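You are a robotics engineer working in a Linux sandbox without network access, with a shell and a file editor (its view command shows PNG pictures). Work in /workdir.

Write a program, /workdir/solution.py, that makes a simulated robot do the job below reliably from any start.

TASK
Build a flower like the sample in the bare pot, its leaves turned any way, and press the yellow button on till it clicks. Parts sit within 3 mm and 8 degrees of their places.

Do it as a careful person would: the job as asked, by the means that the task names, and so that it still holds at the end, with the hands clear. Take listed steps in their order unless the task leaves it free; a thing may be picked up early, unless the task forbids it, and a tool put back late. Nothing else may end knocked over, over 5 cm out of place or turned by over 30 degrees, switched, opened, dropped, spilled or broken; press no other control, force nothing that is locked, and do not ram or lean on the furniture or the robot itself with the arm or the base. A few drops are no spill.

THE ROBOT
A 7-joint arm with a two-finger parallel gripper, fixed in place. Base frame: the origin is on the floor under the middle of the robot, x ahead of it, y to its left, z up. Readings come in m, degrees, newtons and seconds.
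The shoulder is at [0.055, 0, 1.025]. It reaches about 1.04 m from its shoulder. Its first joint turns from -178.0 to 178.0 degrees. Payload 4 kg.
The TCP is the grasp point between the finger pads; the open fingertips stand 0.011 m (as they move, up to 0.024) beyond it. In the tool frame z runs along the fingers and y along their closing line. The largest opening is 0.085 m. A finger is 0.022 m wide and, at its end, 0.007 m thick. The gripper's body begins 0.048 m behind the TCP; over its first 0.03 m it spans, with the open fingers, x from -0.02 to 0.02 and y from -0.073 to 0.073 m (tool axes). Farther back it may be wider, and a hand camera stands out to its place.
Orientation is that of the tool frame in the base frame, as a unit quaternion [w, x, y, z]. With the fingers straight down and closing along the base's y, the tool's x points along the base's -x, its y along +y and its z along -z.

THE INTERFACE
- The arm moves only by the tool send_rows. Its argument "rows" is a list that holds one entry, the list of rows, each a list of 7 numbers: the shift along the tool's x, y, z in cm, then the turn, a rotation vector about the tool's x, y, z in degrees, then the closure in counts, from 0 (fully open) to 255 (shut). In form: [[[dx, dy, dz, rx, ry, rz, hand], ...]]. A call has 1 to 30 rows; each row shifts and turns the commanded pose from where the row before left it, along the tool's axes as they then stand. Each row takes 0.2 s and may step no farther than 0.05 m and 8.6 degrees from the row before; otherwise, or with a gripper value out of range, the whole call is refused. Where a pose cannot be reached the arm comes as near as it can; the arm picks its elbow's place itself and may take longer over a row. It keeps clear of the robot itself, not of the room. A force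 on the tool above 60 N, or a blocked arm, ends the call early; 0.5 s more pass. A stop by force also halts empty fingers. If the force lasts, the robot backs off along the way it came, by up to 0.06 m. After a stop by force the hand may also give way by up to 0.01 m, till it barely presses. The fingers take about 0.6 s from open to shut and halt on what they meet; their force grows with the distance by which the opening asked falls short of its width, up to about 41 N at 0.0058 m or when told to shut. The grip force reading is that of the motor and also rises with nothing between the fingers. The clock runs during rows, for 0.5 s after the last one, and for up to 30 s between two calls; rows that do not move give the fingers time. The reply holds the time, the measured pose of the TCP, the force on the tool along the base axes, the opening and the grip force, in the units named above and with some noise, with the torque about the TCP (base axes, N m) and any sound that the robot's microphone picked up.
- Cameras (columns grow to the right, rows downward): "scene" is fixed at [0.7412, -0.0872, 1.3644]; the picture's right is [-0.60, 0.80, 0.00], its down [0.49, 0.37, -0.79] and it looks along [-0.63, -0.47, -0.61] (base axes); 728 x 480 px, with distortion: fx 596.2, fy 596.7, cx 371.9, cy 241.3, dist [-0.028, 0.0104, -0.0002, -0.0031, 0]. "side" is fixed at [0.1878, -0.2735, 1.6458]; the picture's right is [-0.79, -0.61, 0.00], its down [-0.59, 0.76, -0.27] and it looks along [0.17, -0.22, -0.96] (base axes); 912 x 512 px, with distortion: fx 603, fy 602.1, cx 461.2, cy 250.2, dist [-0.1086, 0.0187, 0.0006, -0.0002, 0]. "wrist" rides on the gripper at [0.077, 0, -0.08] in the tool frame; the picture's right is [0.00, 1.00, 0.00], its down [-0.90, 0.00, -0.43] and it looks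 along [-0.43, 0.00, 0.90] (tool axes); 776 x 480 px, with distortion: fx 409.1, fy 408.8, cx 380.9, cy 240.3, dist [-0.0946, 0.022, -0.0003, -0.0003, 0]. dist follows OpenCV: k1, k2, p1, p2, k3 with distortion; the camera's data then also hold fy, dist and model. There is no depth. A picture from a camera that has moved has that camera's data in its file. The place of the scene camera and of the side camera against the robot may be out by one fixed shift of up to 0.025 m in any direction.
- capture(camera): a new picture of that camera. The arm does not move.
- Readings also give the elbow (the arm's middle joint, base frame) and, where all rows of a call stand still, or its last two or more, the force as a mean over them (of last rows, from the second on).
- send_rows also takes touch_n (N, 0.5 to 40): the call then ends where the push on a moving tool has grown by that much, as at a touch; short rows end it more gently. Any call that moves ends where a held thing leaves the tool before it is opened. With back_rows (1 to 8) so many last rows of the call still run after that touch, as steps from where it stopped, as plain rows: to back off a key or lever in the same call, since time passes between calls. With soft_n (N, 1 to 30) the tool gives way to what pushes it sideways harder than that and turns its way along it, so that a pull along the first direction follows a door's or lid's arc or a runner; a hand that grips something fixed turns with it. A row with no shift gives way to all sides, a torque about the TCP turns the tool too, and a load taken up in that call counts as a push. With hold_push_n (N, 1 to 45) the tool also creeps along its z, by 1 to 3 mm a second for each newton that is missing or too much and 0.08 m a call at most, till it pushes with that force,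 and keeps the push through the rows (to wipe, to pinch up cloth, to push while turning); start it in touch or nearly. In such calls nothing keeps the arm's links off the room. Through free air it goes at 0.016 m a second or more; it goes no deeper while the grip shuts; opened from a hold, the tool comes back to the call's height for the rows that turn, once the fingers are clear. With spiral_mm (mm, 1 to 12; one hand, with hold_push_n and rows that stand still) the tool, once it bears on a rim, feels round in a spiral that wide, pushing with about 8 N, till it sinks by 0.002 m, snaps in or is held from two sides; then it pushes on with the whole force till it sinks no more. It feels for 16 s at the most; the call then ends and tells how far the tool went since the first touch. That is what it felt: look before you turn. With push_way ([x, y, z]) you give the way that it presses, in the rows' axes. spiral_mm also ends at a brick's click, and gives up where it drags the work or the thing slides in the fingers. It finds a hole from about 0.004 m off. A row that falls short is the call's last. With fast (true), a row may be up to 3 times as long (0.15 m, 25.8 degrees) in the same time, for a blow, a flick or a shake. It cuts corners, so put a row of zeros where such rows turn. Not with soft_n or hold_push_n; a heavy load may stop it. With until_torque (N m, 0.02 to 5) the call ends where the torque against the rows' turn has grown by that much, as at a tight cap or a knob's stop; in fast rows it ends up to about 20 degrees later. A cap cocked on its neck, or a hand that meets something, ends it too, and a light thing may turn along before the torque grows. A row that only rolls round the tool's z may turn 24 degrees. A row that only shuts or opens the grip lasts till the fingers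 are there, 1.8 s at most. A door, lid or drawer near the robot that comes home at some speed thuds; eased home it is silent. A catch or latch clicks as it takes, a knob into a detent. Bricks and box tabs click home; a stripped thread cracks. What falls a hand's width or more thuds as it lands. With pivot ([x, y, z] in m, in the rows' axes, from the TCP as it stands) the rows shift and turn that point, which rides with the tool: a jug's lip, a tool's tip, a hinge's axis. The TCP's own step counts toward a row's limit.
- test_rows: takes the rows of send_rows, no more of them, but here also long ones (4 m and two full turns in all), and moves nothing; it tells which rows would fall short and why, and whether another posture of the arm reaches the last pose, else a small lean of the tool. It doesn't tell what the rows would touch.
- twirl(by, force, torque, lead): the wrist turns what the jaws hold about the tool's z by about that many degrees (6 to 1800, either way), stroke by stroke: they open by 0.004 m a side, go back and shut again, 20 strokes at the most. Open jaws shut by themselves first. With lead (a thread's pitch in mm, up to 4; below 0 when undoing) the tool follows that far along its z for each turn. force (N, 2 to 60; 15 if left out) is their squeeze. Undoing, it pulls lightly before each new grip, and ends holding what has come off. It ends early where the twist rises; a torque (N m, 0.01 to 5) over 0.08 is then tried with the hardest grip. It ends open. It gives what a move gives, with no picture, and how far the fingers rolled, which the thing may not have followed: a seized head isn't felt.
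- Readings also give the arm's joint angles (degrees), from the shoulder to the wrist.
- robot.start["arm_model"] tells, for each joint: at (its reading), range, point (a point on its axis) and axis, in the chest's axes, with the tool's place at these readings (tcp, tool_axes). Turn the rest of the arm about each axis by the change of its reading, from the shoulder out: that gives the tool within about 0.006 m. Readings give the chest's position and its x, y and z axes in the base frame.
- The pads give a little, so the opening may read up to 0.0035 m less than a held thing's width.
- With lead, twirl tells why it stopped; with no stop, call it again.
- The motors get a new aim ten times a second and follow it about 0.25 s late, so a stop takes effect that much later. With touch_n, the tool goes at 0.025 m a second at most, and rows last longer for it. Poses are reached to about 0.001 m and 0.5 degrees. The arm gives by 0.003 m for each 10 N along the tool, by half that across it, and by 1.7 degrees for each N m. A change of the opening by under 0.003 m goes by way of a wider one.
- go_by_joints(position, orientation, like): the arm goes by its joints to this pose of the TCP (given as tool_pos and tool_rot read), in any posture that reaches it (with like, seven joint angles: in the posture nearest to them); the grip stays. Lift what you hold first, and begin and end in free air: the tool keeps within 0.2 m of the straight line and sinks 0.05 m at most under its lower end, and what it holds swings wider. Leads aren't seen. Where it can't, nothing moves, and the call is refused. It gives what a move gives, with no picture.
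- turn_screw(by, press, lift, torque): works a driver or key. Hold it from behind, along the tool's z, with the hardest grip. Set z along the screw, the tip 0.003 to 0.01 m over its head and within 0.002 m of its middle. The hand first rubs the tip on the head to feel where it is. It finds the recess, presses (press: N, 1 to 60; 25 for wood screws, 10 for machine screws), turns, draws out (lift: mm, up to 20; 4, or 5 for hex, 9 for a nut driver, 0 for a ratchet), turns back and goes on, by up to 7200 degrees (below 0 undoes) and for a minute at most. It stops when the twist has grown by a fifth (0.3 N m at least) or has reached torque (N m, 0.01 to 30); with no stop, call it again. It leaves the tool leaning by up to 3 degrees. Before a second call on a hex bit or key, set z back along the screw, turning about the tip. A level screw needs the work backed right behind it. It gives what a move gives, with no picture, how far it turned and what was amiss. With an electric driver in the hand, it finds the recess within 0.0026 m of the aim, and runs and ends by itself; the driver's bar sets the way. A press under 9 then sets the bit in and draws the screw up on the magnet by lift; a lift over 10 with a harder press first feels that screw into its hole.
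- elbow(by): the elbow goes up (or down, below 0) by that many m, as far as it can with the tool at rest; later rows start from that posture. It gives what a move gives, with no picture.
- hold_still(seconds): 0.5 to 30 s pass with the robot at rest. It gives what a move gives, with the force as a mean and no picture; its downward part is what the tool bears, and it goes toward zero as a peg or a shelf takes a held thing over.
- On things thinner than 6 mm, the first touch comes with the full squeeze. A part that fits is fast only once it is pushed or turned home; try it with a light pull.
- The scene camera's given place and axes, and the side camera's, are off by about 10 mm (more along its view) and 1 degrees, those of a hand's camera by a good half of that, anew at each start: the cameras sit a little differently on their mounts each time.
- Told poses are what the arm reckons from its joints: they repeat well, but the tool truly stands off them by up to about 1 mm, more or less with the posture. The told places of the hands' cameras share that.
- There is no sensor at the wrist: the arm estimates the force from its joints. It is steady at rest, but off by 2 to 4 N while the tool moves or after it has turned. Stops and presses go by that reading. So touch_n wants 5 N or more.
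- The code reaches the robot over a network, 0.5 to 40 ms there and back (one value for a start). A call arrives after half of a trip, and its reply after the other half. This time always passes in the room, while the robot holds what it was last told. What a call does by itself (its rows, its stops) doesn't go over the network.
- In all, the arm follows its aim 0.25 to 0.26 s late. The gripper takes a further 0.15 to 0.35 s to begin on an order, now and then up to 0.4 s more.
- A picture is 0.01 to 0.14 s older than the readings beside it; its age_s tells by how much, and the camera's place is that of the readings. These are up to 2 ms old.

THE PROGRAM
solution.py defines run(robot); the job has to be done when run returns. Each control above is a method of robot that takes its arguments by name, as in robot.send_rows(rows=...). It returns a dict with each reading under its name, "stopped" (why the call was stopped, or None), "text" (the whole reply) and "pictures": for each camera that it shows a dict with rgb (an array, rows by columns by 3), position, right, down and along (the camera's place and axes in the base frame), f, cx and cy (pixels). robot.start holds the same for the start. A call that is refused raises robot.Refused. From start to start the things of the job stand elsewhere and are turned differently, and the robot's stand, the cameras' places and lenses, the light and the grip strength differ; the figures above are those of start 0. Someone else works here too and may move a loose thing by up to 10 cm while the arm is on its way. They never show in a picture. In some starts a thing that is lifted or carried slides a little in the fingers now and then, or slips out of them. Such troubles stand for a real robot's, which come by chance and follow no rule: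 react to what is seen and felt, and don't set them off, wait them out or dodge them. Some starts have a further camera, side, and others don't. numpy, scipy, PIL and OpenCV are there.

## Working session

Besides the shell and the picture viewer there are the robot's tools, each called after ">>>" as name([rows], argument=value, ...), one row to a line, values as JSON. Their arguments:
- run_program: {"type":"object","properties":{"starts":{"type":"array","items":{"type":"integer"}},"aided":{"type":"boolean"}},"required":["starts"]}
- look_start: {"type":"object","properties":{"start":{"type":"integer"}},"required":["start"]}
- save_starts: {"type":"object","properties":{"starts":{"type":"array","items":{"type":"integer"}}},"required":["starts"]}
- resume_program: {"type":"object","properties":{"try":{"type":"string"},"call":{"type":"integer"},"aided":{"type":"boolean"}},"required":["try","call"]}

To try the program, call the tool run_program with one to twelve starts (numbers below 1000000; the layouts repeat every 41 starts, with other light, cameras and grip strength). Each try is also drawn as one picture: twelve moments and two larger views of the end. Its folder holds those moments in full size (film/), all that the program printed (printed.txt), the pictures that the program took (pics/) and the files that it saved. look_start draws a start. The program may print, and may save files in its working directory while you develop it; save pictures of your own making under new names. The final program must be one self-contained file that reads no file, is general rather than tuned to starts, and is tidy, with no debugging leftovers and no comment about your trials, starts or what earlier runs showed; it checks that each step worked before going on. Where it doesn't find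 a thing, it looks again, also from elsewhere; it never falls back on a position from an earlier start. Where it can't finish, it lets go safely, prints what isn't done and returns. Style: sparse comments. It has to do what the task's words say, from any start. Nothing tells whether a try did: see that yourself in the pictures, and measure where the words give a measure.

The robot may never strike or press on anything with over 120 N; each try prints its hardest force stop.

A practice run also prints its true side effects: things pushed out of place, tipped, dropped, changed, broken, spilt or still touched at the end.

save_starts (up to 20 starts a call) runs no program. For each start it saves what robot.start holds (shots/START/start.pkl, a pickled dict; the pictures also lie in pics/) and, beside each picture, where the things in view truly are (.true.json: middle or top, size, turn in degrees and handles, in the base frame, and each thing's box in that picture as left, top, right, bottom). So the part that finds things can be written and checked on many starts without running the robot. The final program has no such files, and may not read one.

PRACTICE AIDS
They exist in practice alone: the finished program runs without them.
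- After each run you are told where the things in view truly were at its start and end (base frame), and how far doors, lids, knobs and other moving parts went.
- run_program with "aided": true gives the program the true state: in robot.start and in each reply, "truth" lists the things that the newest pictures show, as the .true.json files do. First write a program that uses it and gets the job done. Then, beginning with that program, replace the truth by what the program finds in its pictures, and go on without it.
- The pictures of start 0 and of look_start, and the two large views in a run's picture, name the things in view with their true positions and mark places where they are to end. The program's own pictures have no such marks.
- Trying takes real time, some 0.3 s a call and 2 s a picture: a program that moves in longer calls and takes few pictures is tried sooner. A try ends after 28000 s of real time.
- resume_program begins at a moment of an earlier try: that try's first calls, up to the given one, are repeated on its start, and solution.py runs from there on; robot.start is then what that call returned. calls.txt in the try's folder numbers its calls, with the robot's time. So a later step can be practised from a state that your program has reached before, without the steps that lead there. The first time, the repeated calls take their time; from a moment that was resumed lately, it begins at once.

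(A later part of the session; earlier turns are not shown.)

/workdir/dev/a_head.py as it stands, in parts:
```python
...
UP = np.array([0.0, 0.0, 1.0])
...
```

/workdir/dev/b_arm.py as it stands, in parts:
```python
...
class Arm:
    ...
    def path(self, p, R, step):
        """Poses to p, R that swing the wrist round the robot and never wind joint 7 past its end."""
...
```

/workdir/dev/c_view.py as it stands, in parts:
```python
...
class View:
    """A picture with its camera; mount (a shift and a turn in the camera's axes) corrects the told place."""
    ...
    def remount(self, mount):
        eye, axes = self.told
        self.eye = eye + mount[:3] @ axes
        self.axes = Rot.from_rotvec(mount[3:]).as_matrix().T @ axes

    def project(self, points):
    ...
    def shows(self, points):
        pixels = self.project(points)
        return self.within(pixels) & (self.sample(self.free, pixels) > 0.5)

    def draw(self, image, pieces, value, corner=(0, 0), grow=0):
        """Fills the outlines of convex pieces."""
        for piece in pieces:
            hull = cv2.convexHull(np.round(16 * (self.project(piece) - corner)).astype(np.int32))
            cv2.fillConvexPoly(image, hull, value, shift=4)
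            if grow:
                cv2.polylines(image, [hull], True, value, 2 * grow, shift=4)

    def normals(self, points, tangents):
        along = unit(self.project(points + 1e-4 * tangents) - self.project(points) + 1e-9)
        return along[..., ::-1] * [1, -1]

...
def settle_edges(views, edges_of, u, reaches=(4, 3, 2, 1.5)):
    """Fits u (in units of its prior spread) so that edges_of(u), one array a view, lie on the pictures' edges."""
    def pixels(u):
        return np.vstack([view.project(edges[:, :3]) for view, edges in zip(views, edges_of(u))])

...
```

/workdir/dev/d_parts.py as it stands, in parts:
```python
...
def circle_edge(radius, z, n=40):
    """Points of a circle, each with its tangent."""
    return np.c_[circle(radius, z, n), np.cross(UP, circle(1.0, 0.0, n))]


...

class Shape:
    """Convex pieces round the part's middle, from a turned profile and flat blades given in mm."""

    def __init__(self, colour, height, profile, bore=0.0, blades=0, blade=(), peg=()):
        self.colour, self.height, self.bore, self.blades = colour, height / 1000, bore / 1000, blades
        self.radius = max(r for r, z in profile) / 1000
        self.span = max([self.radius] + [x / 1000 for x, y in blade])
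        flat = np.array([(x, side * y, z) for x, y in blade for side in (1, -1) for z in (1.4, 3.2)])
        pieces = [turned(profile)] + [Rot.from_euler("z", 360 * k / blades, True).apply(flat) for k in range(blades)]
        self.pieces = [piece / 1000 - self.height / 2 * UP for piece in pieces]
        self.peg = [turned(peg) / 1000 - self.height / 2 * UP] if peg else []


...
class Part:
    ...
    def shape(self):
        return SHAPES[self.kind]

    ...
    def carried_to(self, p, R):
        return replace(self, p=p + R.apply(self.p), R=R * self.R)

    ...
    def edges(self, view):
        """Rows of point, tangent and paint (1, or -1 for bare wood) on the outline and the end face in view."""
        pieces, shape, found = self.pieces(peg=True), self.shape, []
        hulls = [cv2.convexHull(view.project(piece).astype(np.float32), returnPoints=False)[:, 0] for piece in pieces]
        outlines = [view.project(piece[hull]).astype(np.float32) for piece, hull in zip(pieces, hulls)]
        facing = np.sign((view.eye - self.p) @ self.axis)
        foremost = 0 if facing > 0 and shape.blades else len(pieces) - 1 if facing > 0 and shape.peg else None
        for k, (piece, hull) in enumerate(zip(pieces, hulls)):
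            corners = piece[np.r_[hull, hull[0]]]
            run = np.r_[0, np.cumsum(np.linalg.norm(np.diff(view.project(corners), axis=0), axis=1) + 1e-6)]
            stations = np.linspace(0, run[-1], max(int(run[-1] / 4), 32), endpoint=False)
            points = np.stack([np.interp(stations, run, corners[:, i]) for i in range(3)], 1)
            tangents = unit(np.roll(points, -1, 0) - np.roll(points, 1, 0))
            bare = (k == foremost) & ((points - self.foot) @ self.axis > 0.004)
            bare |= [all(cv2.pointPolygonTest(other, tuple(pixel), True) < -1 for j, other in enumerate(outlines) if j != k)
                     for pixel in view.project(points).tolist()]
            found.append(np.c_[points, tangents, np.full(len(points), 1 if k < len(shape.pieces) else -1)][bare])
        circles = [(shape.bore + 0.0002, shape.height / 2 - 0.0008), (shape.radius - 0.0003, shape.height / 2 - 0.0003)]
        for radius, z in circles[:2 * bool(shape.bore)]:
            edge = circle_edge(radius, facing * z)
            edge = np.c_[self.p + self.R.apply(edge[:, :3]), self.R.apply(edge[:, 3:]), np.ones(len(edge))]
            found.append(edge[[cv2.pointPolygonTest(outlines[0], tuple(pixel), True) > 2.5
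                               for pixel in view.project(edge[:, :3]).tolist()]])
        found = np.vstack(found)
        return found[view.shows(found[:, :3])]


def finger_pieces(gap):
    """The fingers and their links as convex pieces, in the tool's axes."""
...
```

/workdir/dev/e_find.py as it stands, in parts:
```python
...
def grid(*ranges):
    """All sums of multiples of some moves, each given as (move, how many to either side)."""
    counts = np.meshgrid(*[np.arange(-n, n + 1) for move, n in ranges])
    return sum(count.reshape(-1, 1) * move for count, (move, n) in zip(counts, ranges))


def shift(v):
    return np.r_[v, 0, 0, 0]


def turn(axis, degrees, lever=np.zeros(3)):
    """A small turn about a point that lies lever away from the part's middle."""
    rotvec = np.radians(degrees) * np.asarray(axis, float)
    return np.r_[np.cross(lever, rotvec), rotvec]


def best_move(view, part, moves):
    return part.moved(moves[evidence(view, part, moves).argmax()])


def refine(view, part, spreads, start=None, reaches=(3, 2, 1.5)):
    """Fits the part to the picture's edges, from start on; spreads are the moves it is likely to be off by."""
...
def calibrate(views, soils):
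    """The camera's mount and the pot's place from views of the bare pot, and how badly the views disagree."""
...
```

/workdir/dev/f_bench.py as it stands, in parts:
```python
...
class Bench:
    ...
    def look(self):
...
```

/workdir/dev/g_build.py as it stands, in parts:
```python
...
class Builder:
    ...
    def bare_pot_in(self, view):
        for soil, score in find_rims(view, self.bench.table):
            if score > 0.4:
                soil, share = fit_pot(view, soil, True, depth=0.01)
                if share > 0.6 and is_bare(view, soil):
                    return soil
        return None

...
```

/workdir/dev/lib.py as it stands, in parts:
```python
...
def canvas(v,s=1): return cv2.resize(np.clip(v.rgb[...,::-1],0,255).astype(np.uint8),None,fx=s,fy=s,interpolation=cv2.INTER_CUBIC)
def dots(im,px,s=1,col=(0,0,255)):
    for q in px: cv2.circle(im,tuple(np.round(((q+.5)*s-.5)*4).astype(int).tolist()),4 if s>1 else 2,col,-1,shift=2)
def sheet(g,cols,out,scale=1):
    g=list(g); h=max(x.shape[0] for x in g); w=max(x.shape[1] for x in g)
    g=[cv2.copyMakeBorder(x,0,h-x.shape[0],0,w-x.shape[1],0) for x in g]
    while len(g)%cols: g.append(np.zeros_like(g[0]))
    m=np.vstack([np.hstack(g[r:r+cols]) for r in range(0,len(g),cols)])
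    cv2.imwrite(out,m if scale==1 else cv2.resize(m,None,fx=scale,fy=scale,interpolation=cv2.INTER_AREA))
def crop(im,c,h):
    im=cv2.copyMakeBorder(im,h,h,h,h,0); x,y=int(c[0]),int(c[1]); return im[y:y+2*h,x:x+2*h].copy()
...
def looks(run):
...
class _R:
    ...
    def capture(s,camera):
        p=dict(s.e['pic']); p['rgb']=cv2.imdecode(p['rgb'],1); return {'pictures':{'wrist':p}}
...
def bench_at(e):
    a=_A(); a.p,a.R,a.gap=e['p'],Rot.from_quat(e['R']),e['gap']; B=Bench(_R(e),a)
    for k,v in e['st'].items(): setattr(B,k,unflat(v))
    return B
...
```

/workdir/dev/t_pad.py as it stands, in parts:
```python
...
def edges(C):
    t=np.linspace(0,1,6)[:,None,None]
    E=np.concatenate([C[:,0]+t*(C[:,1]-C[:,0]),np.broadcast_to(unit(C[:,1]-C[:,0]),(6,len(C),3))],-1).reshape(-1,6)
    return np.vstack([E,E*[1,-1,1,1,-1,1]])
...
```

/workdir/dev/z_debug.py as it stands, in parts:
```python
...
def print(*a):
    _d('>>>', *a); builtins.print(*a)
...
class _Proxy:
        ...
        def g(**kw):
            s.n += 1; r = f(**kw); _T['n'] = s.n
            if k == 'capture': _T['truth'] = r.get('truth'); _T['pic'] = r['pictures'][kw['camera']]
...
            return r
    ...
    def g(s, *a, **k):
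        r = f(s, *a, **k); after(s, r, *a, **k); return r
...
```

```bash
cd /workdir && cat dev/z_debug.py dev/lib.py dev/t_pad.py; ls runs | tail -30
```

```text
import pickle, builtins, traceback, functools, time
_LOG, _F, _T = [], open('dbg.txt', 'w'), {}
_NAMES = {'flower stem': 'stem', 'stem bead': 'bead', 'leaf pair': 'leaves', 'petal ring': 'petals', 'flower button': 'button'}
def _d(*a): builtins.print(*a, file=_F, flush=True)
def print(*a):
    _d('>>>', *a); builtins.print(*a)
def _mm(v): return np.round(1e3 * np.asarray(v), 1).tolist()
def _truth(kind, p):
    c = [t for t in _T.get('truth') or [] if _NAMES.get(t['name'], t['name']) == kind and 'centre' in t]
    if not c: return ''
    t = min(c, key=lambda t: np.linalg.norm(t['centre'] - p))
    return f"err {_mm(p - t['centre'])} tilt {t['tilt']}"
class _Proxy:
    def __init__(s, r): s._r = r; s.n = 0
    def __getattr__(s, k):
        f = getattr(s._r, k)
        if k in ('start', 'Refused'): return f
        def g(**kw):
            s.n += 1; r = f(**kw); _T['n'] = s.n
            if k == 'capture': _T['truth'] = r.get('truth'); _T['pic'] = r['pictures'][kw['camera']]
            elif r.get('stopped') or r.get('heard'): _d(f'   [{s.n}]', k, str(r.get('stopped'))[:50], r.get('heard'), r.get('tool_pos'), r.get('wrist_force'), r.get('finger_gap'))
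            return r
        return g
def _wrap(cls, name, after):
    f = getattr(cls, name)
    @functools.wraps(f)
    def g(s, *a, **k):
        r = f(s, *a, **k); after(s, r, *a, **k); return r
    setattr(cls, name, g)
_look = Bench.look
def _l(s):
    st = {k: (list(v) if k == 'loose' else v) for k, v in vars(s).items() if k not in ('robot', 'arm')}
    try: return _look(s)
    finally:
        pic = dict(_T['pic']); pic['rgb'] = cv2.imencode('.png', pic['rgb'])[1]
        flat = lambda q: (q.kind, q.p, q.R.as_quat(), q.sunk, q.score) if isinstance(q, Part) else [flat(x) for x in q] if isinstance(q, list) else q
        _LOG.append(dict(n=_T['n'], by=traceback.extract_stack()[-2].name, pic=pic, p=s.arm.p, R=s.arm.R.as_quat(), gap=s.arm.gap, truth=_T['truth'], st={k: flat(v) for k, v in st.items()}))
        if s.held:
            w = s.held.carried_to(s.arm.p, s.arm.R)
            _d(f"  [{_T['n']}] held {s.held.score:.2f} foot {_mm(s.held.foot)} pitch {upright_pitch(s.held):.1f}", 'SLID' * bool(s.slid), _truth(w.kind, w.p))
Bench.look = _l
_wrap(Bench, 'confirm', lambda s, r, part: _d(f"  [{_T['n']}] confirm", part.kind, r and f"{r.score:.2f} at {_mm(r.p)} moved {1e3 * apart(r.p, part.p):.1f} {'lying' * bool(r.lying)} {_truth(r.kind, r.p)}"))
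_wrap(Bench, 'find_mouth', lambda s, r, v: _d(f"  [{_T['n']}] mouth", r and (_mm(r[0] - s.pot), _truth('flower pot', s.pot - .028 * UP))))
_wrap(Bench, 'score_next', lambda s, r, v: _d(f"  [{_T['n']}] score_next {STACK[s.built]} {r:.2f}"))
_wrap(Builder, 'lower', lambda s, r, p, *a, **k: _d(f"  [{_T['n']}] lower off {_mm(s.arm.p - p)} F {s.arm.reply['wrist_force']}"))
_wrap(Builder, 'hover', lambda s, r, foot, yaw: _d(f"  [{_T['n']}] hover off {_mm(r.carried_to(s.arm.p, s.arm.R).foot - foot)}"))
_wrap(Builder, 'line_up', lambda s, r, *a: _d(f"[{_T['n']}] == {r[0].kind} grasp {np.round(angles(r[2]))} r {apart(r[1], SHOULDER):.2f}"))
_wrap(Builder, 'calibrate_on_pot', lambda s, r: _d(f"[{_T['n']}] cal", _mm(s.bench.mount[:3]), np.round(np.degrees(s.bench.mount[3:]), 2), _mm(s.bench.pot), _truth('flower pot', s.bench.pot - .028 * UP)))
_wrap(Builder, 'survey', lambda s, r: _d(f"[{_T['n']}] survey", [(q.kind, round(q.score, 2)) for q in s.bench.loose], s.bench.sample))
_wrap(Arm, 'grip', lambda s, r, gap: gap or _d(f"  [{_T['n']}] shut {s.gap} {s.reply['finger_force']}"))
_cal = calibrate
def calibrate(*a):
    r = _cal(*a); _d('  misfit', round(r[2], 2), len(a[0])); return r
_run = run
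def run(robot):
    try: _run(_Proxy(robot))
    except Exception: print(traceback.format_exc()[-900:])
    finally:
        _d('cpu', round(time.process_time()), 'calls', _T.get('n')); pickle.dump(_LOG, open('looks.pkl', 'wb'))
import sys,pickle,glob,os,time; sys.path.insert(0,'/workdir/dev')
for _f in ('a_head','b_arm','c_view','d_parts','e_find','f_bench','g_build'):
    if os.path.exists(f'/workdir/dev/{_f}.py'): exec(compile(open(f'/workdir/dev/{_f}.py').read(),_f,'exec'))
MM=pickle.load(open('/workdir/dev/mounts.pkl','rb'))
NAMES={'flower stem':'stem','stem bead':'bead','leaf pair':'leaves','petal ring':'petals','flower button':'button'}
def pose(r):
    w,x,y,z=r['tool_rot']; return np.array(r['tool_pos']),Rot.from_quat([x,y,z,w])
def wview(e,mount,mask=True):
    v=View(e[1]['pictures']['wrist'],mount); p,R=pose(e[2])
    if mask: v.draw(v.free,[p+R.apply(q) for q in finger_pieces(e[2]['finger_gap'])],0)
    return v
def true_parts(T): return [Part(NAMES[t['name']],np.array(t['centre']),Rot.from_euler('z',t['yaw'],True)) for t in T if t['name'] in NAMES and 'centre' in t]
def canvas(v,s=1): return cv2.resize(np.clip(v.rgb[...,::-1],0,255).astype(np.uint8),None,fx=s,fy=s,interpolation=cv2.INTER_CUBIC)
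def dots(im,px,s=1,col=(0,0,255)):
    for q in px: cv2.circle(im,tuple(np.round(((q+.5)*s-.5)*4).astype(int).tolist()),4 if s>1 else 2,col,-1,shift=2)
def sheet(g,cols,out,scale=1):
    g=list(g); h=max(x.shape[0] for x in g); w=max(x.shape[1] for x in g)
    g=[cv2.copyMakeBorder(x,0,h-x.shape[0],0,w-x.shape[1],0) for x in g]
    while len(g)%cols: g.append(np.zeros_like(g[0]))
    m=np.vstack([np.hstack(g[r:r+cols]) for r in range(0,len(g),cols)])
    cv2.imwrite(out,m if scale==1 else cv2.resize(m,None,fx=scale,fy=scale,interpolation=cv2.INTER_AREA))
def crop(im,c,h):
    im=cv2.copyMakeBorder(im,h,h,h,h,0); x,y=int(c[0]),int(c[1]); return im[y:y+2*h,x:x+2*h].copy()
def log(run): return pickle.load(open(f'/workdir/runs/{run}/log.pkl','rb'))
def looks(run):
    L=pickle.load(open(f'/workdir/runs/{run}/looks.pkl','rb')); return {e['n']:e for e in L}
def unflat(q): return Part(q[0],q[1],Rot.from_quat(q[2]),q[3],q[4]) if isinstance(q,tuple) else [unflat(x) for x in q] if isinstance(q,list) else q
class _R:
    def __init__(s,e): s.e=e
    def capture(s,camera):
        p=dict(s.e['pic']); p['rgb']=cv2.imdecode(p['rgb'],1); return {'pictures':{'wrist':p}}
class _A: pass
def bench_at(e):
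    a=_A(); a.p,a.R,a.gap=e['p'],Rot.from_quat(e['R']),e['gap']; B=Bench(_R(e),a)
    for k,v in e['st'].items(): setattr(B,k,unflat(v))
    return B
def shown(e,parts=(),s=1,mask=True):
    B=bench_at(e); h=B.held; B.held=None; v=B.look(); im=canvas(v,s)
    for q in parts: dots(im,v.project(q.edges(v)[:,:3]),s)
    cv2.putText(im,f"{e['n']} {e['by']}",(4,16),0,.55,(255,255,255),2); return im
exec(open('/workdir/dev/lib.py').read())
# lines: inner, outer, tip of front face; pad back edge; pad tip edge
C0=np.array([[(10,44,6.5),(10,44,-22)],[(10,49.2,6.5),(10,49.2,-22)],[(10,44.5,9.4),(10,48.5,9.4)],[(10,44.5,-25),(10,48.5,-25)],[(-11,42.5,7),(-11,42.5,-20)],[(-8,41.9,11),(8,41.9,11)]])/1000
DIR=np.array([(0,1,0),(0,1,0),(0,0,1),(0,0,1),(0,1,0),(0,1,0)])
def edges(C):
    t=np.linspace(0,1,6)[:,None,None]
    E=np.concatenate([C[:,0]+t*(C[:,1]-C[:,0]),np.broadcast_to(unit(C[:,1]-C[:,0]),(6,len(C),3))],-1).reshape(-1,6)
    return np.vstack([E,E*[1,-1,1,1,-1,1]])
runs=[os.path.basename(r) for r in sorted(glob.glob('/workdir/runs/01[46]_*'))]
D=[]
for run in runs:
    L=looks(run); V=[];S=[];AA=[]
    for n in sorted(L)[1:7]:
        B=bench_at(L[n]); B.mount=np.zeros(6); v=B.look(); s=Builder.bare_pot_in(type('x',(),{'bench':B}),v)
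        if s is not None: V.append(v); S.append(s); AA.append(B.arm)
    m,p,r=calibrate(V,S); [v.remount(m) for v in V]; D.append((run,V,AA,r))
def world(E,a,m):
    T=Rot.from_rotvec(m[3:]); return np.c_[a.p+a.R.apply(T.apply(E[:,:3])+m[:3]),a.R.apply(E[:,3:])]
SP=np.r_[[.002]*3,[.008]*3]
for it in range(4):
    Q=[];S=[]; k=(.0007,.0004,.0002,1e-6)[it]
    for run,V,AA,r in D:
        sh=grid((np.array([.0004,0,0]),10),(np.array([0,.0004,0]),10)); sc=0
        for v,a in zip(V,AA):
            E=world(edges(C0),a,np.zeros(6)); sc=sc+v.contrast(v.project(E[:,:3]+a.R.apply(sh)[:,None]),v.normals(E[:,:3],E[:,3:]),2).mean(1)
        s0=np.r_[sh[sc.argmax()],0,0,0]; CC=lambda u:C0+k*u[6:].reshape(6,2,1)*DIR[:,None]
        u,w=settle_edges(V,lambda u:[world(edges(CC(u)),a,s0+u[:6]*SP) for a in AA],np.zeros(18),(4,3,2,1.5))
        Q.append(CC(u)); S.append(s0+u[:6]*SP)
        if it==3: print(run,len(V),round(r,2),np.round(S[-1][:3]*1e3,2),np.round(np.degrees(S[-1][3:]),2),round(w.mean(),2),np.round(w.reshape(-1,6).mean(0),1))
    S=np.array(S); C0=np.median(Q,0)+np.median(S[:,:3],0)*[1,0,1]
    print('shift',np.round(np.median(S,0)*1e3,2),np.round(np.std(S,0)*1e3,2))
print(np.round(C0*1e3,1).tolist())
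G=[]
for (run,V,AA,r),s in list(zip(D,S))[:3]:
    v,a=V[1],AA[1]; im=canvas(v,2); dots(im,v.project(world(edges(C0),a,s)[:,:3]),2); G.append(im[560:900,100:1450])
sheet(G,1,'/workdir/view/a.png')
011_start8
012_start10
012_start17
012_start19
012_start3
012_start5
012_start9
013_start3
013_start46
013_start51
013_start58
013_start60
013_start9
014_start3
014_start46
014_start51
014_start9
015_start9
016_start0
016_start1
016_start10
016_start11
016_start12
016_start13
016_start14
016_start15
016_start16
016_start2
016_start4
016_start7
```

View /workdir/start0/pics/000_scene.png

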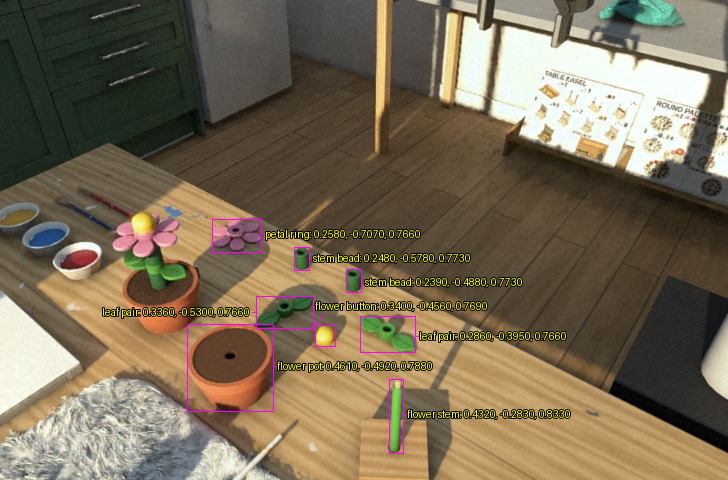

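```bash
cd /workdir && for s in 13 16 14 15; do echo == $s; grep -E "mouth|lower|hover|snap" runs/016_start$s/dbg.txt | cut -c1-170; done | head -150; ls runs/016_start13
```

```text
== 13
  [32] lower off [-0.3, 0.0, -0.8] F [0.3, -0.5, -0.4]
  [39] mouth ([0.0, 0.0, 0.0], 'err [0.3, -0.2, -0.3] tilt 0')
  [42] hover off [0.3, 0.9, 0.4]
  [43] lower off [0.0, 0.3, 2.1] F [-0.7, 0.3, 5.1]
  [52] lower off [-0.7, -0.1, -0.6] F [-0.4, 0.5, -1.6]
  [59] mouth ([-0.8, -0.6, 100.0], 'err [0.5, -0.3, -0.3] tilt 0')
  [62] hover off [0.1, -0.3, -0.1]
  [63] lower off [-0.2, -0.7, 0.7] F [-2.4, 0.4, 0.1]
  [72] lower off [-0.1, 0.6, -0.6] F [0.6, 0.2, 0.5]
  [79] mouth ([-0.8, -0.3, 100.0], 'err [0.2, -0.8, -0.3] tilt 0')
  [82] hover off [-0.1, 0.1, -0.6]
  [83] lower off [0.2, -0.7, 0.3] F [-0.5, 0.7, 0.5]
  [99] lower off [-0.1, 0.3, -0.9] F [-1.4, 1.6, -0.3]
  [106] mouth ([-0.2, -0.6, 100.0], 'err [0.4, -0.6, -0.4] tilt 0')
  [109] hover off [0.1, -0.3, 0.3]
  [110] lower off [0.7, -0.2, 1.6] F [1.2, -0.3, 0.6]
  [119] lower off [-0.5, 0.5, 0.3] F [-0.6, -0.3, 1.2]
  [126] mouth ([0.2, -0.3, 100.0], 'err [-0.1, -0.5, -0.4] tilt 0')
  [129] hover off [-0.2, 0.1, -0.6]
  [130] lower off [1.4, 0.0, 1.3] F [0.1, -0.1, 2.5]
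  [139] lower off [0.6, 0.2, 0.7] F [0.0, 0.1, 1.4]
  [146] mouth ([1.9, -0.5, 99.9], 'err [0.4, 0.1, -0.4] tilt 0')
  [149] hover off [0.0, 0.5, -0.1]
  [150] lower off [0.3, -0.2, 1.6] F [0.1, -0.7, 1.8]
  [159] lower off [0.6, -0.0, -0.8] F [-0.6, -0.1, 1.3]
  [166] mouth ([-1.4, 0.2, 100.0], 'err [3.3, -1.0, -0.3] tilt 0')
  [169] hover off [-0.1, 0.7, 0.6]
   [170] send_rows None snap [0.3918, -0.0932, 0.9338] [1.3, -1.3, 6.7] 0.0256
  [170] lower off [1.1, 0.0, 2.2] F [1.3, -1.3, 6.7]
>>> The flower is built and the button clicked.
== 16
  [22] lower off [0.0, 0.2, -0.8] F [1.8, 0.4, -1.4]
  [29] mouth ([0.0, 0.0, 0.0], 'err [-0.7, 0.0, -0.2] tilt 0')
  [32] hover off [0.2, 0.7, -0.5]
  [33] lower off [0.3, -0.2, 2.1] F [-0.2, -0.8, 5.4]
  [42] lower off [-0.3, -0.7, -0.5] F [-0.8, 1.0, 1.1]
  [49] mouth ([0.2, -0.3, 100.0], 'err [-0.9, -0.2, -0.2] tilt 0')
  [52] hover off [0.3, 0.1, 0.1]
  [53] lower off [1.2, 0.5, 0.1] F [-0.8, -1.5, 0.0]
  [62] lower off [-0.3, -0.5, -0.4] F [0.1, -0.7, -0.1]
  [69] mouth ([0.1, -0.6, 100.0], 'err [-0.8, 0.2, -0.3] tilt 0')
  [72] hover off [-0.1, 0.2, -0.5]
  [73] lower off [-0.2, 0.1, -0.2] F [-1.9, -1.2, -0.1]
  [82] lower off [0.3, 0.0, -0.3] F [-0.4, 1.0, 0.7]
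  [89] mouth ([-0.7, 2.0, 99.9], 'err [-0.8, 0.2, -0.3] tilt 0')
  [92] hover off [-0.1, -0.3, -0.2]
  [93] lower off [-0.4, 0.4, 1.6] F [-1.5, 1.2, 5.5]
  [102] lower off [0.3, -0.2, -0.0] F [-1.7, 0.1, 1.6]
  [109] mouth ([-2.4, 1.2, 100.0], 'err [-1.2, -0.7, -0.3] tilt 0')
  [112] hover off [-0.0, -0.4, -0.9]
  [113] lower off [0.6, 0.9, 1.5] F [0.7, 1.1, 3.3]
  [122] lower off [0.0, 0.3, 0.4] F [-0.2, -0.6, 1.6]
  [129] mouth ([-1.6, 1.9, 99.9], 'err [-1.9, 0.3, -0.3] tilt 0')
  [132] hover off [0.8, 0.1, 0.5]
  [133] lower off [-0.3, 0.5, 1.4] F [0.8, 0.6, 1.3]
  [142] lower off [-0.2, 0.4, -0.9] F [0.5, 0.5, -0.4]
  [149] mouth ([-1.2, 1.8, 100.0], 'err [-1.9, 0.3, -0.3] tilt 0')
  [152] hover off [-0.1, 0.6, -0.1]
   [153] send_rows None snap [0.3904, 0.4438, 0.9347] [1.2, 0.4, 3.8] 0.0255
  [153] lower off [-0.1, 0.4, 2.2] F [1.2, 0.4, 3.8]
>>> The flower is built and the button clicked.
== 14
  [22] lower off [-0.1, 0.0, -0.2] F [0.3, -0.7, 2.4]
  [29] mouth ([0.0, 0.0, 0.0], 'err [1.1, -0.5, -0.2] tilt 0')
  [32] hover off [0.7, -0.2, -0.2]
  [33] lower off [-0.3, 0.3, 2.2] F [0.5, -0.8, 5.0]
  [42] lower off [-0.2, 0.9, -0.6] F [-1.2, 0.9, 1.0]
  [49] mouth ([-0.3, -0.4, 100.0], 'err [0.8, -0.2, -0.2] tilt 0')
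  [52] hover off [-0.0, 0.6, 0.0]
  [53] lower off [0.5, 0.3, 0.6] F [-0.6, 0.5, 1.0]
  [62] lower off [-0.9, 0.3, 0.1] F [1.6, 0.3, 0.3]
  [69] mouth ([-0.4, -0.1, 100.0], 'err [0.7, -0.4, -0.1] tilt 0')
  [72] hover off [0.5, 0.9, 0.6]
  [73] lower off [-0.5, 0.6, 0.3] F [0.8, 0.2, 1.1]
  [82] lower off [-0.0, -0.2, -0.3] F [1.2, -1.7, 1.4]
  [89] mouth ([-0.3, 2.0, 100.0], 'err [0.7, -0.4, -0.1] tilt 0')
  [92] hover off [-0.6, -0.1, -0.1]
  [93] lower off [0.2, 0.8, 1.7] F [-2.7, 0.7, 6.1]
  [102] lower off [-0.7, 0.0, -0.6] F [-0.2, 1.0, 1.2]
  [109] mouth ([-0.8, 1.4, 100.0], 'err [0.8, -0.5, -0.1] tilt 0')
  [112] hover off [-0.2, -0.2, 0.2]
  [113] lower off [0.6, 0.3, 1.5] F [0.1, -2.6, 3.6]
  [122] lower off [-0.4, 0.7, 0.8] F [-0.4, 1.7, 1.8]
  [129] mouth ([-0.5, 1.2, 100.0], 'err [0.9, -0.1, -0.1] tilt 0')
  [132] hover off [-0.1, -0.0, 0.1]
  [133] lower off [-0.2, -0.0, 2.0] F [0.4, -0.6, 4.1]
  [142] lower off [0.5, 0.3, -0.7] F [0.8, -1.2, 3.0]
  [149] mouth ([0.0, 1.0, 100.0], 'err [0.9, -0.1, -0.1] tilt 0')
  [152] hover off [0.7, -0.7, -0.0]
   [153] send_rows None snap [0.5316, 0.089, 0.9355] [-0.2, 0.4, 4.6] 0.026
  [153] lower off [-0.1, -0.8, 2.7] F [-0.2, 0.4, 4.6]
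>>> The flower is built and the button clicked.
== 15
  [23] lower off [-0.3, -0.3, 0.0] F [-0.8, 0.1, 2.4]
  [30] mouth ([0.0, 0.0, 0.0], 'err [-0.3, -0.2, 0.0] tilt 0')
  [33] hover off [-0.2, 0.4, 1.0]
  [34] lower off [-0.4, -0.6, 2.0] F [-0.6, 1.2, 2.6]
  [43] lower off [0.1, 0.0, 0.2] F [0.5, -0.1, -1.4]
  [50] mouth ([-0.8, -0.1, 100.0], 'err [-0.2, -0.6, 0.1] tilt 0')
  [53] hover off [0.7, 0.6, 1.0]
  [54] lower off [0.3, 0.0, 0.0] F [2.3, -0.2, 1.4]
  [63] lower off [0.1, -0.6, -0.7] F [0.0, 0.4, -1.2]
  [70] mouth ([-1.0, -0.1, 100.0], 'err [0.2, 0.2, 0.1] tilt 0')
  [73] hover off [-0.5, 0.1, 0.4]
  [74] lower off [0.1, -0.3, 1.2] F [0.4, 0.5, 3.5]
  [83] lower off [-0.7, 0.6, -0.5] F [-1.0, -0.6, 1.9]
  [90] mouth ([-0.9, -0.6, 100.0], 'err [0.2, 0.2, 0.1] tilt 0')
  [93] hover off [-0.6, -0.1, -0.9]
  [94] lower off [0.4, -0.6, 2.0] F [1.1, 1.7, 3.1]
  [103] lower off [-0.2, 0.2, -0.5] F [1.2, -1.4, 1.1]
  [110] mouth ([0.2, -0.8, 100.0], 'err [0.1, -0.3, 0.1] tilt 0')
  [113] hover off [0.2, 0.4, 0.5]
  [114] lower off [-0.3, 0.0, 2.3] F [-1.5, 2.0, 3.8]
  [123] lower off [0.5, -0.8, 0.7] F [2.4, -0.3, 1.0]
  [130] mouth ([0.4, -0.6, 100.0], 'err [0.2, -0.5, 0.1] tilt 0')
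  [133] hover off [0.4, -0.2, 0.3]
  [134] lower off [-0.6, -0.1, 2.2] F [-1.1, 1.6, 2.8]
  [143] lower off [-0.4, 0.1, -0.2] F [-1.2, -0.5, 1.5]
  [150] mouth ([-0.1, -0.6, 100.0], 'err [0.2, -0.5, 0.1] tilt 0')
  [153] hover off [0.3, -0.3, 0.5]
   [154] send_rows None snap [0.5177, -0.4803, 0.9351] [0.0, 0.8, 5.1] 0.0256
  [154] lower off [0.2, -0.3, 2.2] F [0.0, 0.8, 5.1]
>>> The flower is built and the button clicked.
calls.txt
dbg.txt
film
film.png
looks.pkl
pics
printed.txt
solution.py
```

```bash
cd /workdir && cat > dev/t_end.py <<'E'
exec(open('/workdir/dev/lib.py').read())
for r in sorted(glob.glob('/workdir/runs/%s_*'%sys.argv[1])):
    L=looks(os.path.basename(r)); out=[]
    P0=None
    for n in sorted(L):
        T=L[n]['truth'] or []
        pot=[t for t in T if t['name']=='flower pot' and 'centre' in t]; st=[t for t in T if t['name']=='flower stem' and 'centre' in t]
        if pot and P0 is None: P0=np.array(pot[0]['centre'])
        if pot and st and L[n]['by'] in('is_on',) :
            d=np.array(st[0]['centre'])-pot[0]['centre']; out.append(f"{1e3*d[0]:.1f},{1e3*d[1]:.1f}/{st[0]['tilt']}")
    e=L[max(L)]['truth']; pot=[t for t in e if t['name']=='flower pot' and 'centre' in t]; b=[t for t in e if t['name']=='flower button' and 'centre' in t]
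    print(os.path.basename(r),out, np.round(1e3*(np.array(b[0]['centre'])-pot[0]['centre']),1) if pot and b else None, np.round(1e3*(pot[0]['centre']-P0),1) if pot else None)
print(e[0], pot, b)
E
python dev/t_end.py 016
```

```text
016_start0 [] [-121.   36.  -19.] [0. 0. 0.]
016_start1 ['-1.0,-1.0/0', '-1.0,0.0/0', '0.0,0.0/1', '0.0,0.0/1', '0.0,0.0/1', '0.0,1.0/1', '0.0,0.0/0'] [  0.   1. 129.] [0. 0. 0.]
016_start10 ['0.0,1.0/0', '0.0,1.0/0', '0.0,1.0/0', '0.0,1.0/0', '0.0,1.0/0', '0.0,1.0/0', '0.0,1.0/0'] [  0.   1. 129.] [0. 0. 0.]
016_start11 ['0.0,1.0/0', '0.0,1.0/0', '1.0,1.0/1', '0.0,1.0/1', '0.0,1.0/1', '0.0,1.0/1', '0.0,1.0/0'] [  1.   1. 129.] [0. 0. 0.]
016_start12 ['-1.0,0.0/0', '0.0,-1.0/0', '1.0,0.0/1', '0.0,1.0/2'] [  -7. -133.  -19.] [0. 0. 0.]
016_start13 ['-1.0,0.0/0', '0.0,0.0/0', '0.0,0.0/0', '0.0,0.0/0', '1.0,0.0/1', '1.0,0.0/1', '1.0,0.0/1'] [  2.   0. 129.] [0. 0. 0.]
016_start14 ['0.0,0.0/0', '0.0,0.0/0', '0.0,1.0/1', '0.0,1.0/1', '0.0,1.0/1', '0.0,1.0/1', '0.0,1.0/0'] [  0.   1. 129.] [0. 0. 0.]
016_start15 ['-1.0,0.0/0', '-1.0,0.0/0', '-1.0,0.0/0', '0.0,-1.0/1', '0.0,-1.0/1', '0.0,0.0/1', '0.0,-1.0/1'] [  1.  -1. 129.] [0. 0. 0.]
016_start16 ['0.0,0.0/0', '0.0,0.0/0', '-1.0,0.0/1', '-2.0,1.0/1', '-2.0,1.0/1', '-2.0,1.0/2', '-2.0,1.0/2'] [ -3.   2. 129.] [0. 0. 0.]
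016_start2 ['1.0,1.0/0', '2.0,0.0/1', '-1.0,1.0/1', '0.0,1.0/1', '0.0,1.0/1', '0.0,1.0/1'] [-43. -10. 167.] [0. 0. 0.]
016_start4 ['-1.0,0.0/0', '0.0,-1.0/1', '0.0,-1.0/0', '0.0,-1.0/0', '0.0,-1.0/0', '0.0,0.0/1', '0.0,0.0/1'] [  1.   0. 129.] [0. 0. 0.]
016_start7 ['0.0,0.0/0', '0.0,1.0/1', '0.0,1.0/1', '0.0,1.0/0', '0.0,1.0/0', '0.0,1.0/0', '0.0,1.0/0'] [  1.   1. 129.] [0. 0. 0.]
{'name': 'flower pot', 'centre': [0.762, 0.052, 0.788], 'size': [0.092, 0.088, 0.056], 'yaw': -26.0, 'tilt': 0, 'foot_top_z': [0.76, 0.816]} [{'name': 'flower pot', 'centre': [0.762, 0.052, 0.788], 'size': [0.092, 0.088, 0.056], 'yaw': -26.0, 'tilt': 0, 'foot_top_z': [0.76, 0.816]}] [{'name': 'flower button', 'centre': [0.763, 0.053, 0.917], 'size': [0.026, 0.026, 0.018], 'yaw': -153.0, 'tilt': 0, 'foot_top_z': [0.908, 0.926]}]
```

```bash
cd /workdir && sed -n '/== bead/,$p' runs/016_start1/dbg.txt | cut -c1-150 | sed -n 30,100p; cat > /tmp/v.py <<'E'
exec(open('/workdir/dev/lib.py').read())
L=looks('016_start1'); G=[]
ns=[n for n in sorted(L) if 80<=n<=95 and L[n]['st']['held']]
print(ns)
for n in ns[:4]:
    B=bench_at(L[n]); g=B.grasped.carried_to(B.arm.p,B.arm.R); v=B.look(); h=B.held.carried_to(B.arm.p,B.arm.R)
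    B2=bench_at(L[n]); B2.held=None; v=B2.look(); v.free[:]=1
    im=canvas(v,3); dots(im,v.project(g.edges(v)[:,:3]),3,(255,0,0)); dots(im,v.project(h.edges(v)[:,:3]),3)
    G.append(crop(im,v.project(h.p)*3,230))
sheet(G,4,'/workdir/view/a.png')
E
python /tmp/v.py
```

```text
  [89] mouth ([1.6, -0.7, 100.0], 'err [-0.4, 0.6, 0.4] tilt 0')
  [92] held 0.86 foot [-14.0, 1.1, 28.3] pitch 46.2  err [0.6, -2.5, 2.4] tilt 8
  [92] hover off [-0.6, -0.4, 0.1]
   [93] send_rows stopped in row 5: the force on the tool changed by None [0.5406, 0.4371, 0.9406] [0.3, 0.9, 0.0] 0.0208
   [94] send_rows stopped in row 3: the force on the tool changed by None [0.5419, 0.4362, 0.9406] [0.2, 1.1, 2.2] 0.0208
  [94] lower off [1.7, -0.2, 57.5] F [0.2, 1.1, 2.2]
  [98] held 0.92 foot [-16.1, 0.9, 27.4] pitch 46.1 SLID err [-2.6, -0.0, 1.4] tilt 10
  [100] held 0.90 foot [-16.2, 0.6, 27.5] pitch 46.1  err [-2.7, 0.1, 1.0] tilt 10
  [100] mouth ([1.2, 1.2, 100.0], 'err [0.3, 0.7, 0.4] tilt 0')
  [103] held 0.95 foot [-16.0, 0.9, 27.4] pitch 46.1  err [-2.4, -0.0, 1.0] tilt 10
  [103] hover off [0.2, 0.3, -0.6]
   [104] send_rows stopped in row 4: the force on the tool changed by None [0.5394, 0.4501, 0.9485] [-0.6, -0.1, 1.3] 0.0208
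   [105] send_rows stopped in row 3: the force on the tool changed by None [0.5392, 0.4499, 0.9484] [1.1, 0.6, 3.8] 0.0208
  [105] lower off [0.5, 0.6, 64.3] F [1.1, 0.6, 3.8]
  [109] held 0.94 foot [-16.1, 0.4, 27.4] pitch 46.1  err [-1.9, 0.5, 1.3] tilt 10
  [111] held 0.90 foot [-15.7, 0.6, 27.5] pitch 46.1  err [-2.5, -0.0, 0.6] tilt 10
  [111] mouth ([1.2, 0.9, 100.0], 'err [0.5, 0.6, 0.4] tilt 0')
  [114] held 0.96 foot [-16.1, 0.5, 27.3] pitch 46.1  err [-2.2, 0.2, 1.1] tilt 10
  [114] hover off [0.0, 0.1, -0.1]
   [115] send_rows stopped in row 4: the force on the tool changed by None [0.5413, 0.4496, 0.9488] [-0.4, 0.6, 3.0] 0.0208
   [116] send_rows stopped in row 3: the force on the tool changed by None [0.541, 0.4491, 0.9487] [-0.4, 1.2, 2.2] 0.0208
  [116] lower off [0.9, 0.4, 64.9] F [-0.4, 1.2, 2.2]
  [120] held 0.92 foot [-15.8, 0.8, 27.6] pitch 46.1  err [-2.3, -0.7, 0.7] tilt 10
  [122] held 0.90 foot [-16.3, 0.7, 27.4] pitch 46.1  err [-2.3, -0.4, 0.9] tilt 10
  [122] mouth ([1.3, 0.4, 100.0], 'err [0.1, 0.4, 0.4] tilt 0')
  [125] held 0.95 foot [-16.2, 0.5, 27.3] pitch 46.1  err [-2.6, 0.2, 1.5] tilt 10
  [125] hover off [-0.7, -0.3, -0.1]
   [126] send_rows stopped in row 6: the force on the tool changed by None [0.5384, 0.4501, 0.9406] [0.0, 0.0, 1.4] 0.0208
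   [127] send_rows stopped in row 3: the force on the tool changed by None [0.5378, 0.4499, 0.9404] [1.0, 0.0, -0.3] 0.0208
  [127] lower off [0.4, 0.7, 56.2] F [1.0, 0.0, -0.3]
  [131] held 0.92 foot [-15.8, 0.7, 27.6] pitch 46.1  err [-2.1, -0.5, 1.1] tilt 11
  [133] held 0.88 foot [-15.7, 0.6, 27.6] pitch 46.1  err [-1.8, 0.2, 1.1] tilt 10
  [133] mouth ([1.6, 0.7, 100.0], 'err [0.5, 0.7, 0.4] tilt 0')
  [136] held 0.94 foot [-15.9, 0.3, 27.5] pitch 46.1  err [-1.8, 0.2, 1.3] tilt 11
  [136] hover off [-0.2, 0.1, -0.1]
   [137] send_rows stopped in row 4: the force on the tool changed by None [0.5406, 0.4509, 0.9483] [1.0, -0.4, 1.9] 0.0208
   [138] send_rows stopped in row 3: the force on the tool changed by None [0.5408, 0.4512, 0.9482] [0.5, 0.8, 2.1] 0.0208
  [138] lower off [1.6, 0.4, 64.3] F [0.5, 0.8, 2.1]
  [142] held 0.94 foot [-16.0, 0.6, 27.5] pitch 46.1  err [-2.1, 0.3, 0.8] tilt 10
  [144] held 0.87 foot [-16.2, 0.7, 27.5] pitch 46.1  err [-2.6, 0.1, 0.9] tilt 10
  [144] mouth ([2.0, 0.3, 100.0], 'err [0.3, 0.6, 0.4] tilt 0')
  [147] held 0.97 foot [-15.9, 0.7, 27.4] pitch 46.2  err [-1.8, -0.4, 1.6] tilt 11
  [147] hover off [0.4, -0.8, -0.2]
   [148] send_rows stopped in row 3: the force on the tool changed by None [0.5402, 0.4476, 0.9484] [-0.4, -1.2, 2.0] 0.0208
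   [149] send_rows stopped in row 3: the force on the tool changed by None [0.54, 0.4477, 0.9483] [-1.3, 1.0, 2.1] 0.0208
  [149] lower off [1.5, 0.1, 64.1] F [-1.3, 1.0, 2.1]
>>> Trying again: the bead would not go on.
  [154] lower off [-0.1, -0.2, 4.8] F [-2.1, -0.7, 4.7]
  [161] confirm bead 1.14 at [524.0, 524.2, 773.3] moved 0.7  err [0.0, 1.2, 0.3] tilt 0
  [163] confirm bead 1.09 at [523.6, 522.9, 773.3] moved 1.4  err [-0.4, -0.1, 0.3] tilt 0
[163] == bead grasp [-22.  38.   0.] r 0.70
  [164] lower off [0.3, -0.5, -0.9] F [-0.8, -0.9, 0.1]
  [165] shut 0.0208 33.9
  [169] held 0.78 foot [-12.0, 0.7, 32.3] pitch 38.1  err [1.3, 0.0, 0.7] tilt 0
  [171] held 1.03 foot [-12.3, 1.5, 32.3] pitch 38.1  err [1.2, -1.0, 0.0] tilt 0
  [171] mouth ([3.1, 0.6, 100.0], 'err [-0.1, 0.3, 0.4] tilt 0')
  [174] held 0.82 foot [-12.3, 0.7, 32.3] pitch 38.1  err [0.7, -0.7, 1.0] tilt 0
  [174] hover off [0.3, 0.1, -0.4]
  [175] lower off [0.1, -0.3, 1.8] F [0.6, 0.2, 2.3]
  [179] score_next bead 0.86
  [181] confirm leaves 1.02 at [322.8, 350.0, 766.8] moved 2.0  err [-0.2, -0.0, 0.8] tilt 0
  [183] confirm leaves 0.99 at [323.9, 349.5, 766.7] moved 1.2  err [0.9, -0.5, 0.7] tilt 0
[183] == leaves grasp [54. 10.  0.] r 0.44
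  [184] lower off [-0.1, -0.8, -0.5] F [-2.1, -0.5, 1.9]
  [185] shut 0.0208 33.9
  [189] held 0.97 foot [-3.7, 1.1, 26.1] pitch 10.2  err [1.0, -1.1, -0.1] tilt 0
  [191] held 0.93 foot [-4.0, 0.9, 26.2] pitch 10.3  err [0.6, -1.1, -0.3] tilt 1
  [191] mouth ([0.5, 0.4, 100.0], 'err [0.2, 0.1, 0.5] tilt 0')
  [194] held 0.90 foot [-4.0, 1.0, 26.2] pitch 10.2  err [0.7, -0.3, -0.1] tilt 1
  [194] hover off [0.1, 0.3, -0.1]
  [195] lower off [-0.6, 0.0, 1.6] F [0.4, -0.4, 2.4]
[87, 89, 92]
```

View /workdir/view/a.png

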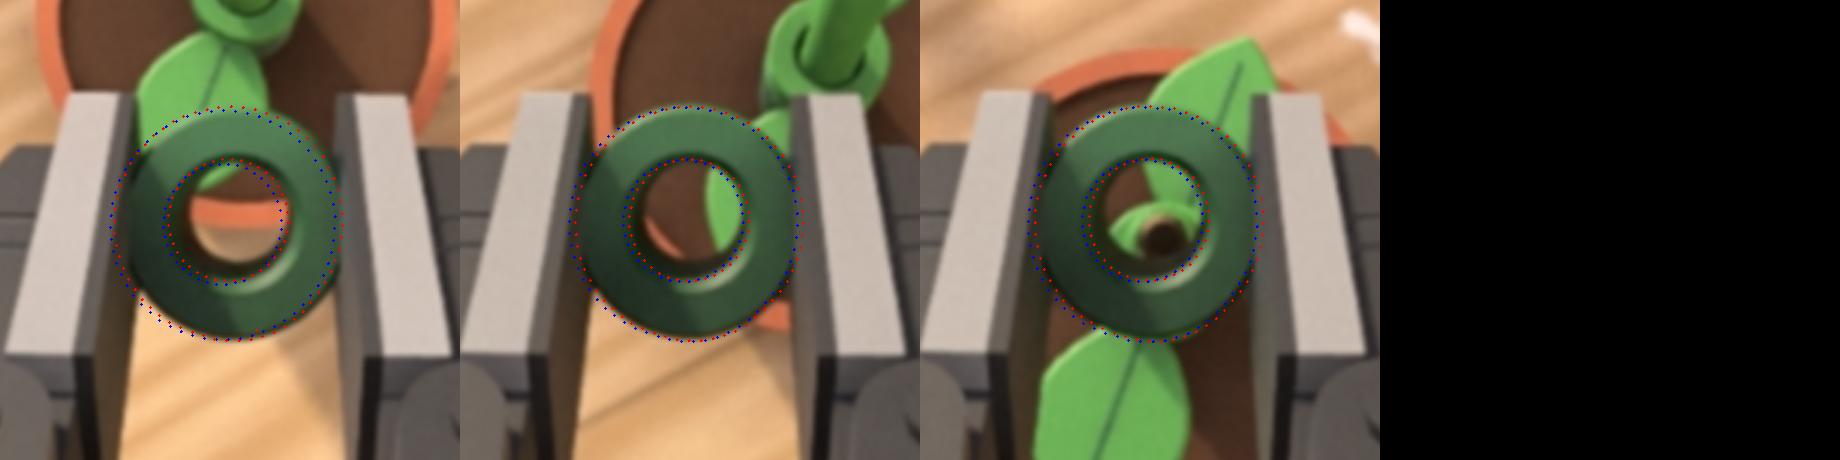

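```bash
cd /workdir && python - <<'E'
import re
def sub(f,a,b):
    s=open(f).read(); assert s.count(a)==1,(f,a,s.count(a)); open(f,'w').write(s.replace(a,b))
sub('dev/d_parts.py','''        circles = [(shape.bore + 0.0002, shape.height / 2 - 0.0008), (shape.radius - 0.0003, shape.height / 2 - 0.0003)]
        for radius, z in circles[:2 * bool(shape.bore)]:
            edge = circle_edge(radius, facing * z)
            edge = np.c_[self.p + self.R.apply(edge[:, :3]), self.R.apply(edge[:, 3:]), np.ones(len(edge))]
            found.append(edge[[cv2.pointPolygonTest(outlines[0], tuple(pixel), True) > 2.5
                               for pixel in view.project(edge[:, :3]).tolist()]])
        found = np.vstack(found)
        return found[view.shows(found[:, :3])]
''','''        if shape.bore:
            end = facing * shape.height / 2
            face = self.hoop(shape.radius - 0.0003, end - facing * 0.0003, 1)
            mouth = self.hoop(shape.bore + 0.0002, end - facing * 0.0008, 1)
            far_mouth = self.hoop(shape.bore, facing * 0.0008 - end, 0)
            for edge, frame in ((face, outlines[0]), (mouth, outlines[0]), (far_mouth, view.project(mouth[:, :3]))):
                found.append(edge[depth_in(frame, view.project(edge[:, :3])) > 2.5])
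        found = np.vstack(found)
        return found[view.shows(found[:, :3])]

    def hoop(self, radius, z, paint):
        edge = circle_edge(radius, z)
        return np.c_[self.p + self.R.apply(edge[:, :3]), self.R.apply(edge[:, 3:]), np.full(len(edge), paint)]
''')
sub('dev/d_parts.py','''            bare |= [all(cv2.pointPolygonTest(other, tuple(pixel), True) < -1 for j, other in enumerate(outlines) if j != k)
                     for pixel in view.project(points).tolist()]
''','''            bare |= np.all([depth_in(other, view.project(points)) < -1 for other in outlines[:k] + outlines[k + 1:]], 0)
''')
sub('dev/d_parts.py','''outlines = [view.project(piece[hull]).astype(np.float32) for''','''outlines = [view.project(piece[hull]) for''')
sub('dev/d_parts.py','''paint (1, or -1 for bare wood) on the outline and the end face in view."""''','''paint (1; -1 for bare wood; 0 if unknown) on the edges in view."""''')
sub('dev/d_parts.py','''class Shape:''','''def depth_in(outline, pixels):
    outline = outline.astype(np.float32)
    return np.array([cv2.pointPolygonTest(outline, tuple(pixel), True) for pixel in pixels.tolist()])


class Shape:''')
s=open('dev/e_find.py').read()
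s+='''

def finger_edges(p, R):
    """The long edges of the wide open fingers."""
    points = [(x, side * y, z) for x, y in ((0.0099, 0.0442), (0.0099, 0.0493), (-0.0111, 0.0422))
              for side in (1, -1) for z in np.linspace(-0.02, 0.007, 6)]
    return np.c_[p + R.apply(points), np.tile(R.apply(UP), (len(points), 1))]


def square_to_fingers(views, hands, mount, pot):
    """Views of the pot hardly tell how far the camera is swung round it; the open fingers do."""
    swing = 0.015 * np.array([-np.mean([np.linalg.norm(pot - view.eye) for view in views]), 0, 0, 0, 1, 0])

    def edges_of(u):
        for view in views:
            view.remount(mount + u[0] * swing)
        return [finger_edges(p + R.apply([0.002 * u[1], 0, 0]), R) for p, R in hands]

    def contrast(u):
        return sum(view.contrast(view.project(edges[:, :3]), view.normals(edges[:, :3], edges[:, 3:]), 2).mean()
                   for view, edges in zip(views, edges_of(u)))

    start = max(grid((np.array([0.2, 0]), 10), (np.array([0, 0.3]), 4)), key=contrast)
    u, _ = settle_edges(views, edges_of, start, (3, 2, 1.5))
    return mount + u[0] * swing
'''
open('dev/e_find.py','w').write(s)
E
cat > dev/t_sq.py <<'E'
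exec(open('/workdir/dev/lib.py').read())
runs=[os.path.basename(r) for r in sorted(glob.glob('/workdir/runs/01[46]_*'))][int(sys.argv[1])::2]
for run in runs:
    L=looks(run); V=[];S=[];H=[]
    for n in sorted(L)[1:7]:
        B=bench_at(L[n]); B.mount=np.zeros(6); v=B.look(); s=Builder.bare_pot_in(type('x',(),{'bench':B}),v)
        if s is not None: V.append(v); S.append(s); H.append((B.arm.p,B.arm.R))
    m,p,r=calibrate(V,S); t=time.time(); m2=square_to_fingers(V,H,m,p); t=time.time()-t
    out=[]
    for mm in (m,m2):
        Y=[];E=[];PE=[]
        for n in sorted(L):
            e=L[n]
            if e['st']['held'] and e['by']=='hover':
                B=bench_at(e); B.mount=mm; g=B.grasped; B.held=None
                a=B.arm; v=View(B.robot.capture('wrist')['pictures']['wrist'],mm); v.draw(v.free,[a.p+a.R.apply(q) for q in finger_pieces(a.gap+(0.004 if g.kind!='stem' else -.002))],0)
                g=replace(g,p=g.p*[1,0,1]).carried_to(a.p,a.R); x,y,z=a.R.as_matrix().T
                st=best_move(v,g,grid((shift(.0005*y),7),(shift(.0007*x),5)))
                q=refine(v,g,[shift(.002*x),shift(.003*y),shift(.0004*z),turn(g.axis,8)],st)
                Y.append(a.R.inv().apply(q.p-g.p)[1])
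        out.append(np.round(1e3*np.median(Y),2) if Y else None)
    print(run,len(V),round(r,2),'swing deg',np.round(np.degrees(m2[4]-m[4]),2),'held y',out,round(t,1))
E
(python dev/t_sq.py 0 > /tmp/a0 2>&1 & python dev/t_sq.py 1 > /tmp/a1 2>&1; wait; cat /tmp/a0 /tmp/a1)
```

```text
014_start3 6 0.48 swing deg -0.06 held y [np.float64(-0.65), np.float64(-0.49)] 0.6
014_start51 6 0.58 swing deg 0.06 held y [np.float64(-0.23), np.float64(-0.39)] 0.5
016_start0 6 0.4 swing deg 0.2 held y [None, None] 0.4
016_start10 6 0.69 swing deg 0.37 held y [np.float64(0.55), np.float64(-0.3)] 0.3
016_start12 6 0.75 swing deg 0.34 held y [np.float64(1.11), np.float64(0.21)] 0.5
016_start14 6 0.47 swing deg 0.16 held y [np.float64(0.67), np.float64(0.21)] 0.4
016_start16 6 0.75 swing deg 0.32 held y [np.float64(0.14), np.float64(-0.64)] 0.5
016_start4 6 0.79 swing deg 0.3 held y [np.float64(1.0), np.float64(0.31)] 0.5
014_start46 6 0.57 swing deg 0.19 held y [np.float64(0.78), np.float64(0.3)] 0.4
014_start9 6 0.57 swing deg 0.16 held y [np.float64(0.33), np.float64(-0.07)] 0.5
016_start1 6 0.5 swing deg 0.39 held y [np.float64(0.72), np.float64(-0.2)] 0.5
016_start11 6 0.71 swing deg -0.15 held y [np.float64(-0.54), np.float64(-0.16)] 0.5
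016_start13 6 0.57 swing deg 0.22 held y [np.float64(1.08), np.float64(0.57)] 0.4
016_start15 6 0.48 swing deg 0.13 held y [np.float64(0.15), np.float64(-0.18)] 0.4
016_start2 6 1.26 swing deg -0.5 held y [np.float64(-2.15), np.float64(-0.88)] 0.4
016_start7 6 0.92 swing deg -0.04 held y [np.float64(-0.35), np.float64(-0.14)] 0.4
```

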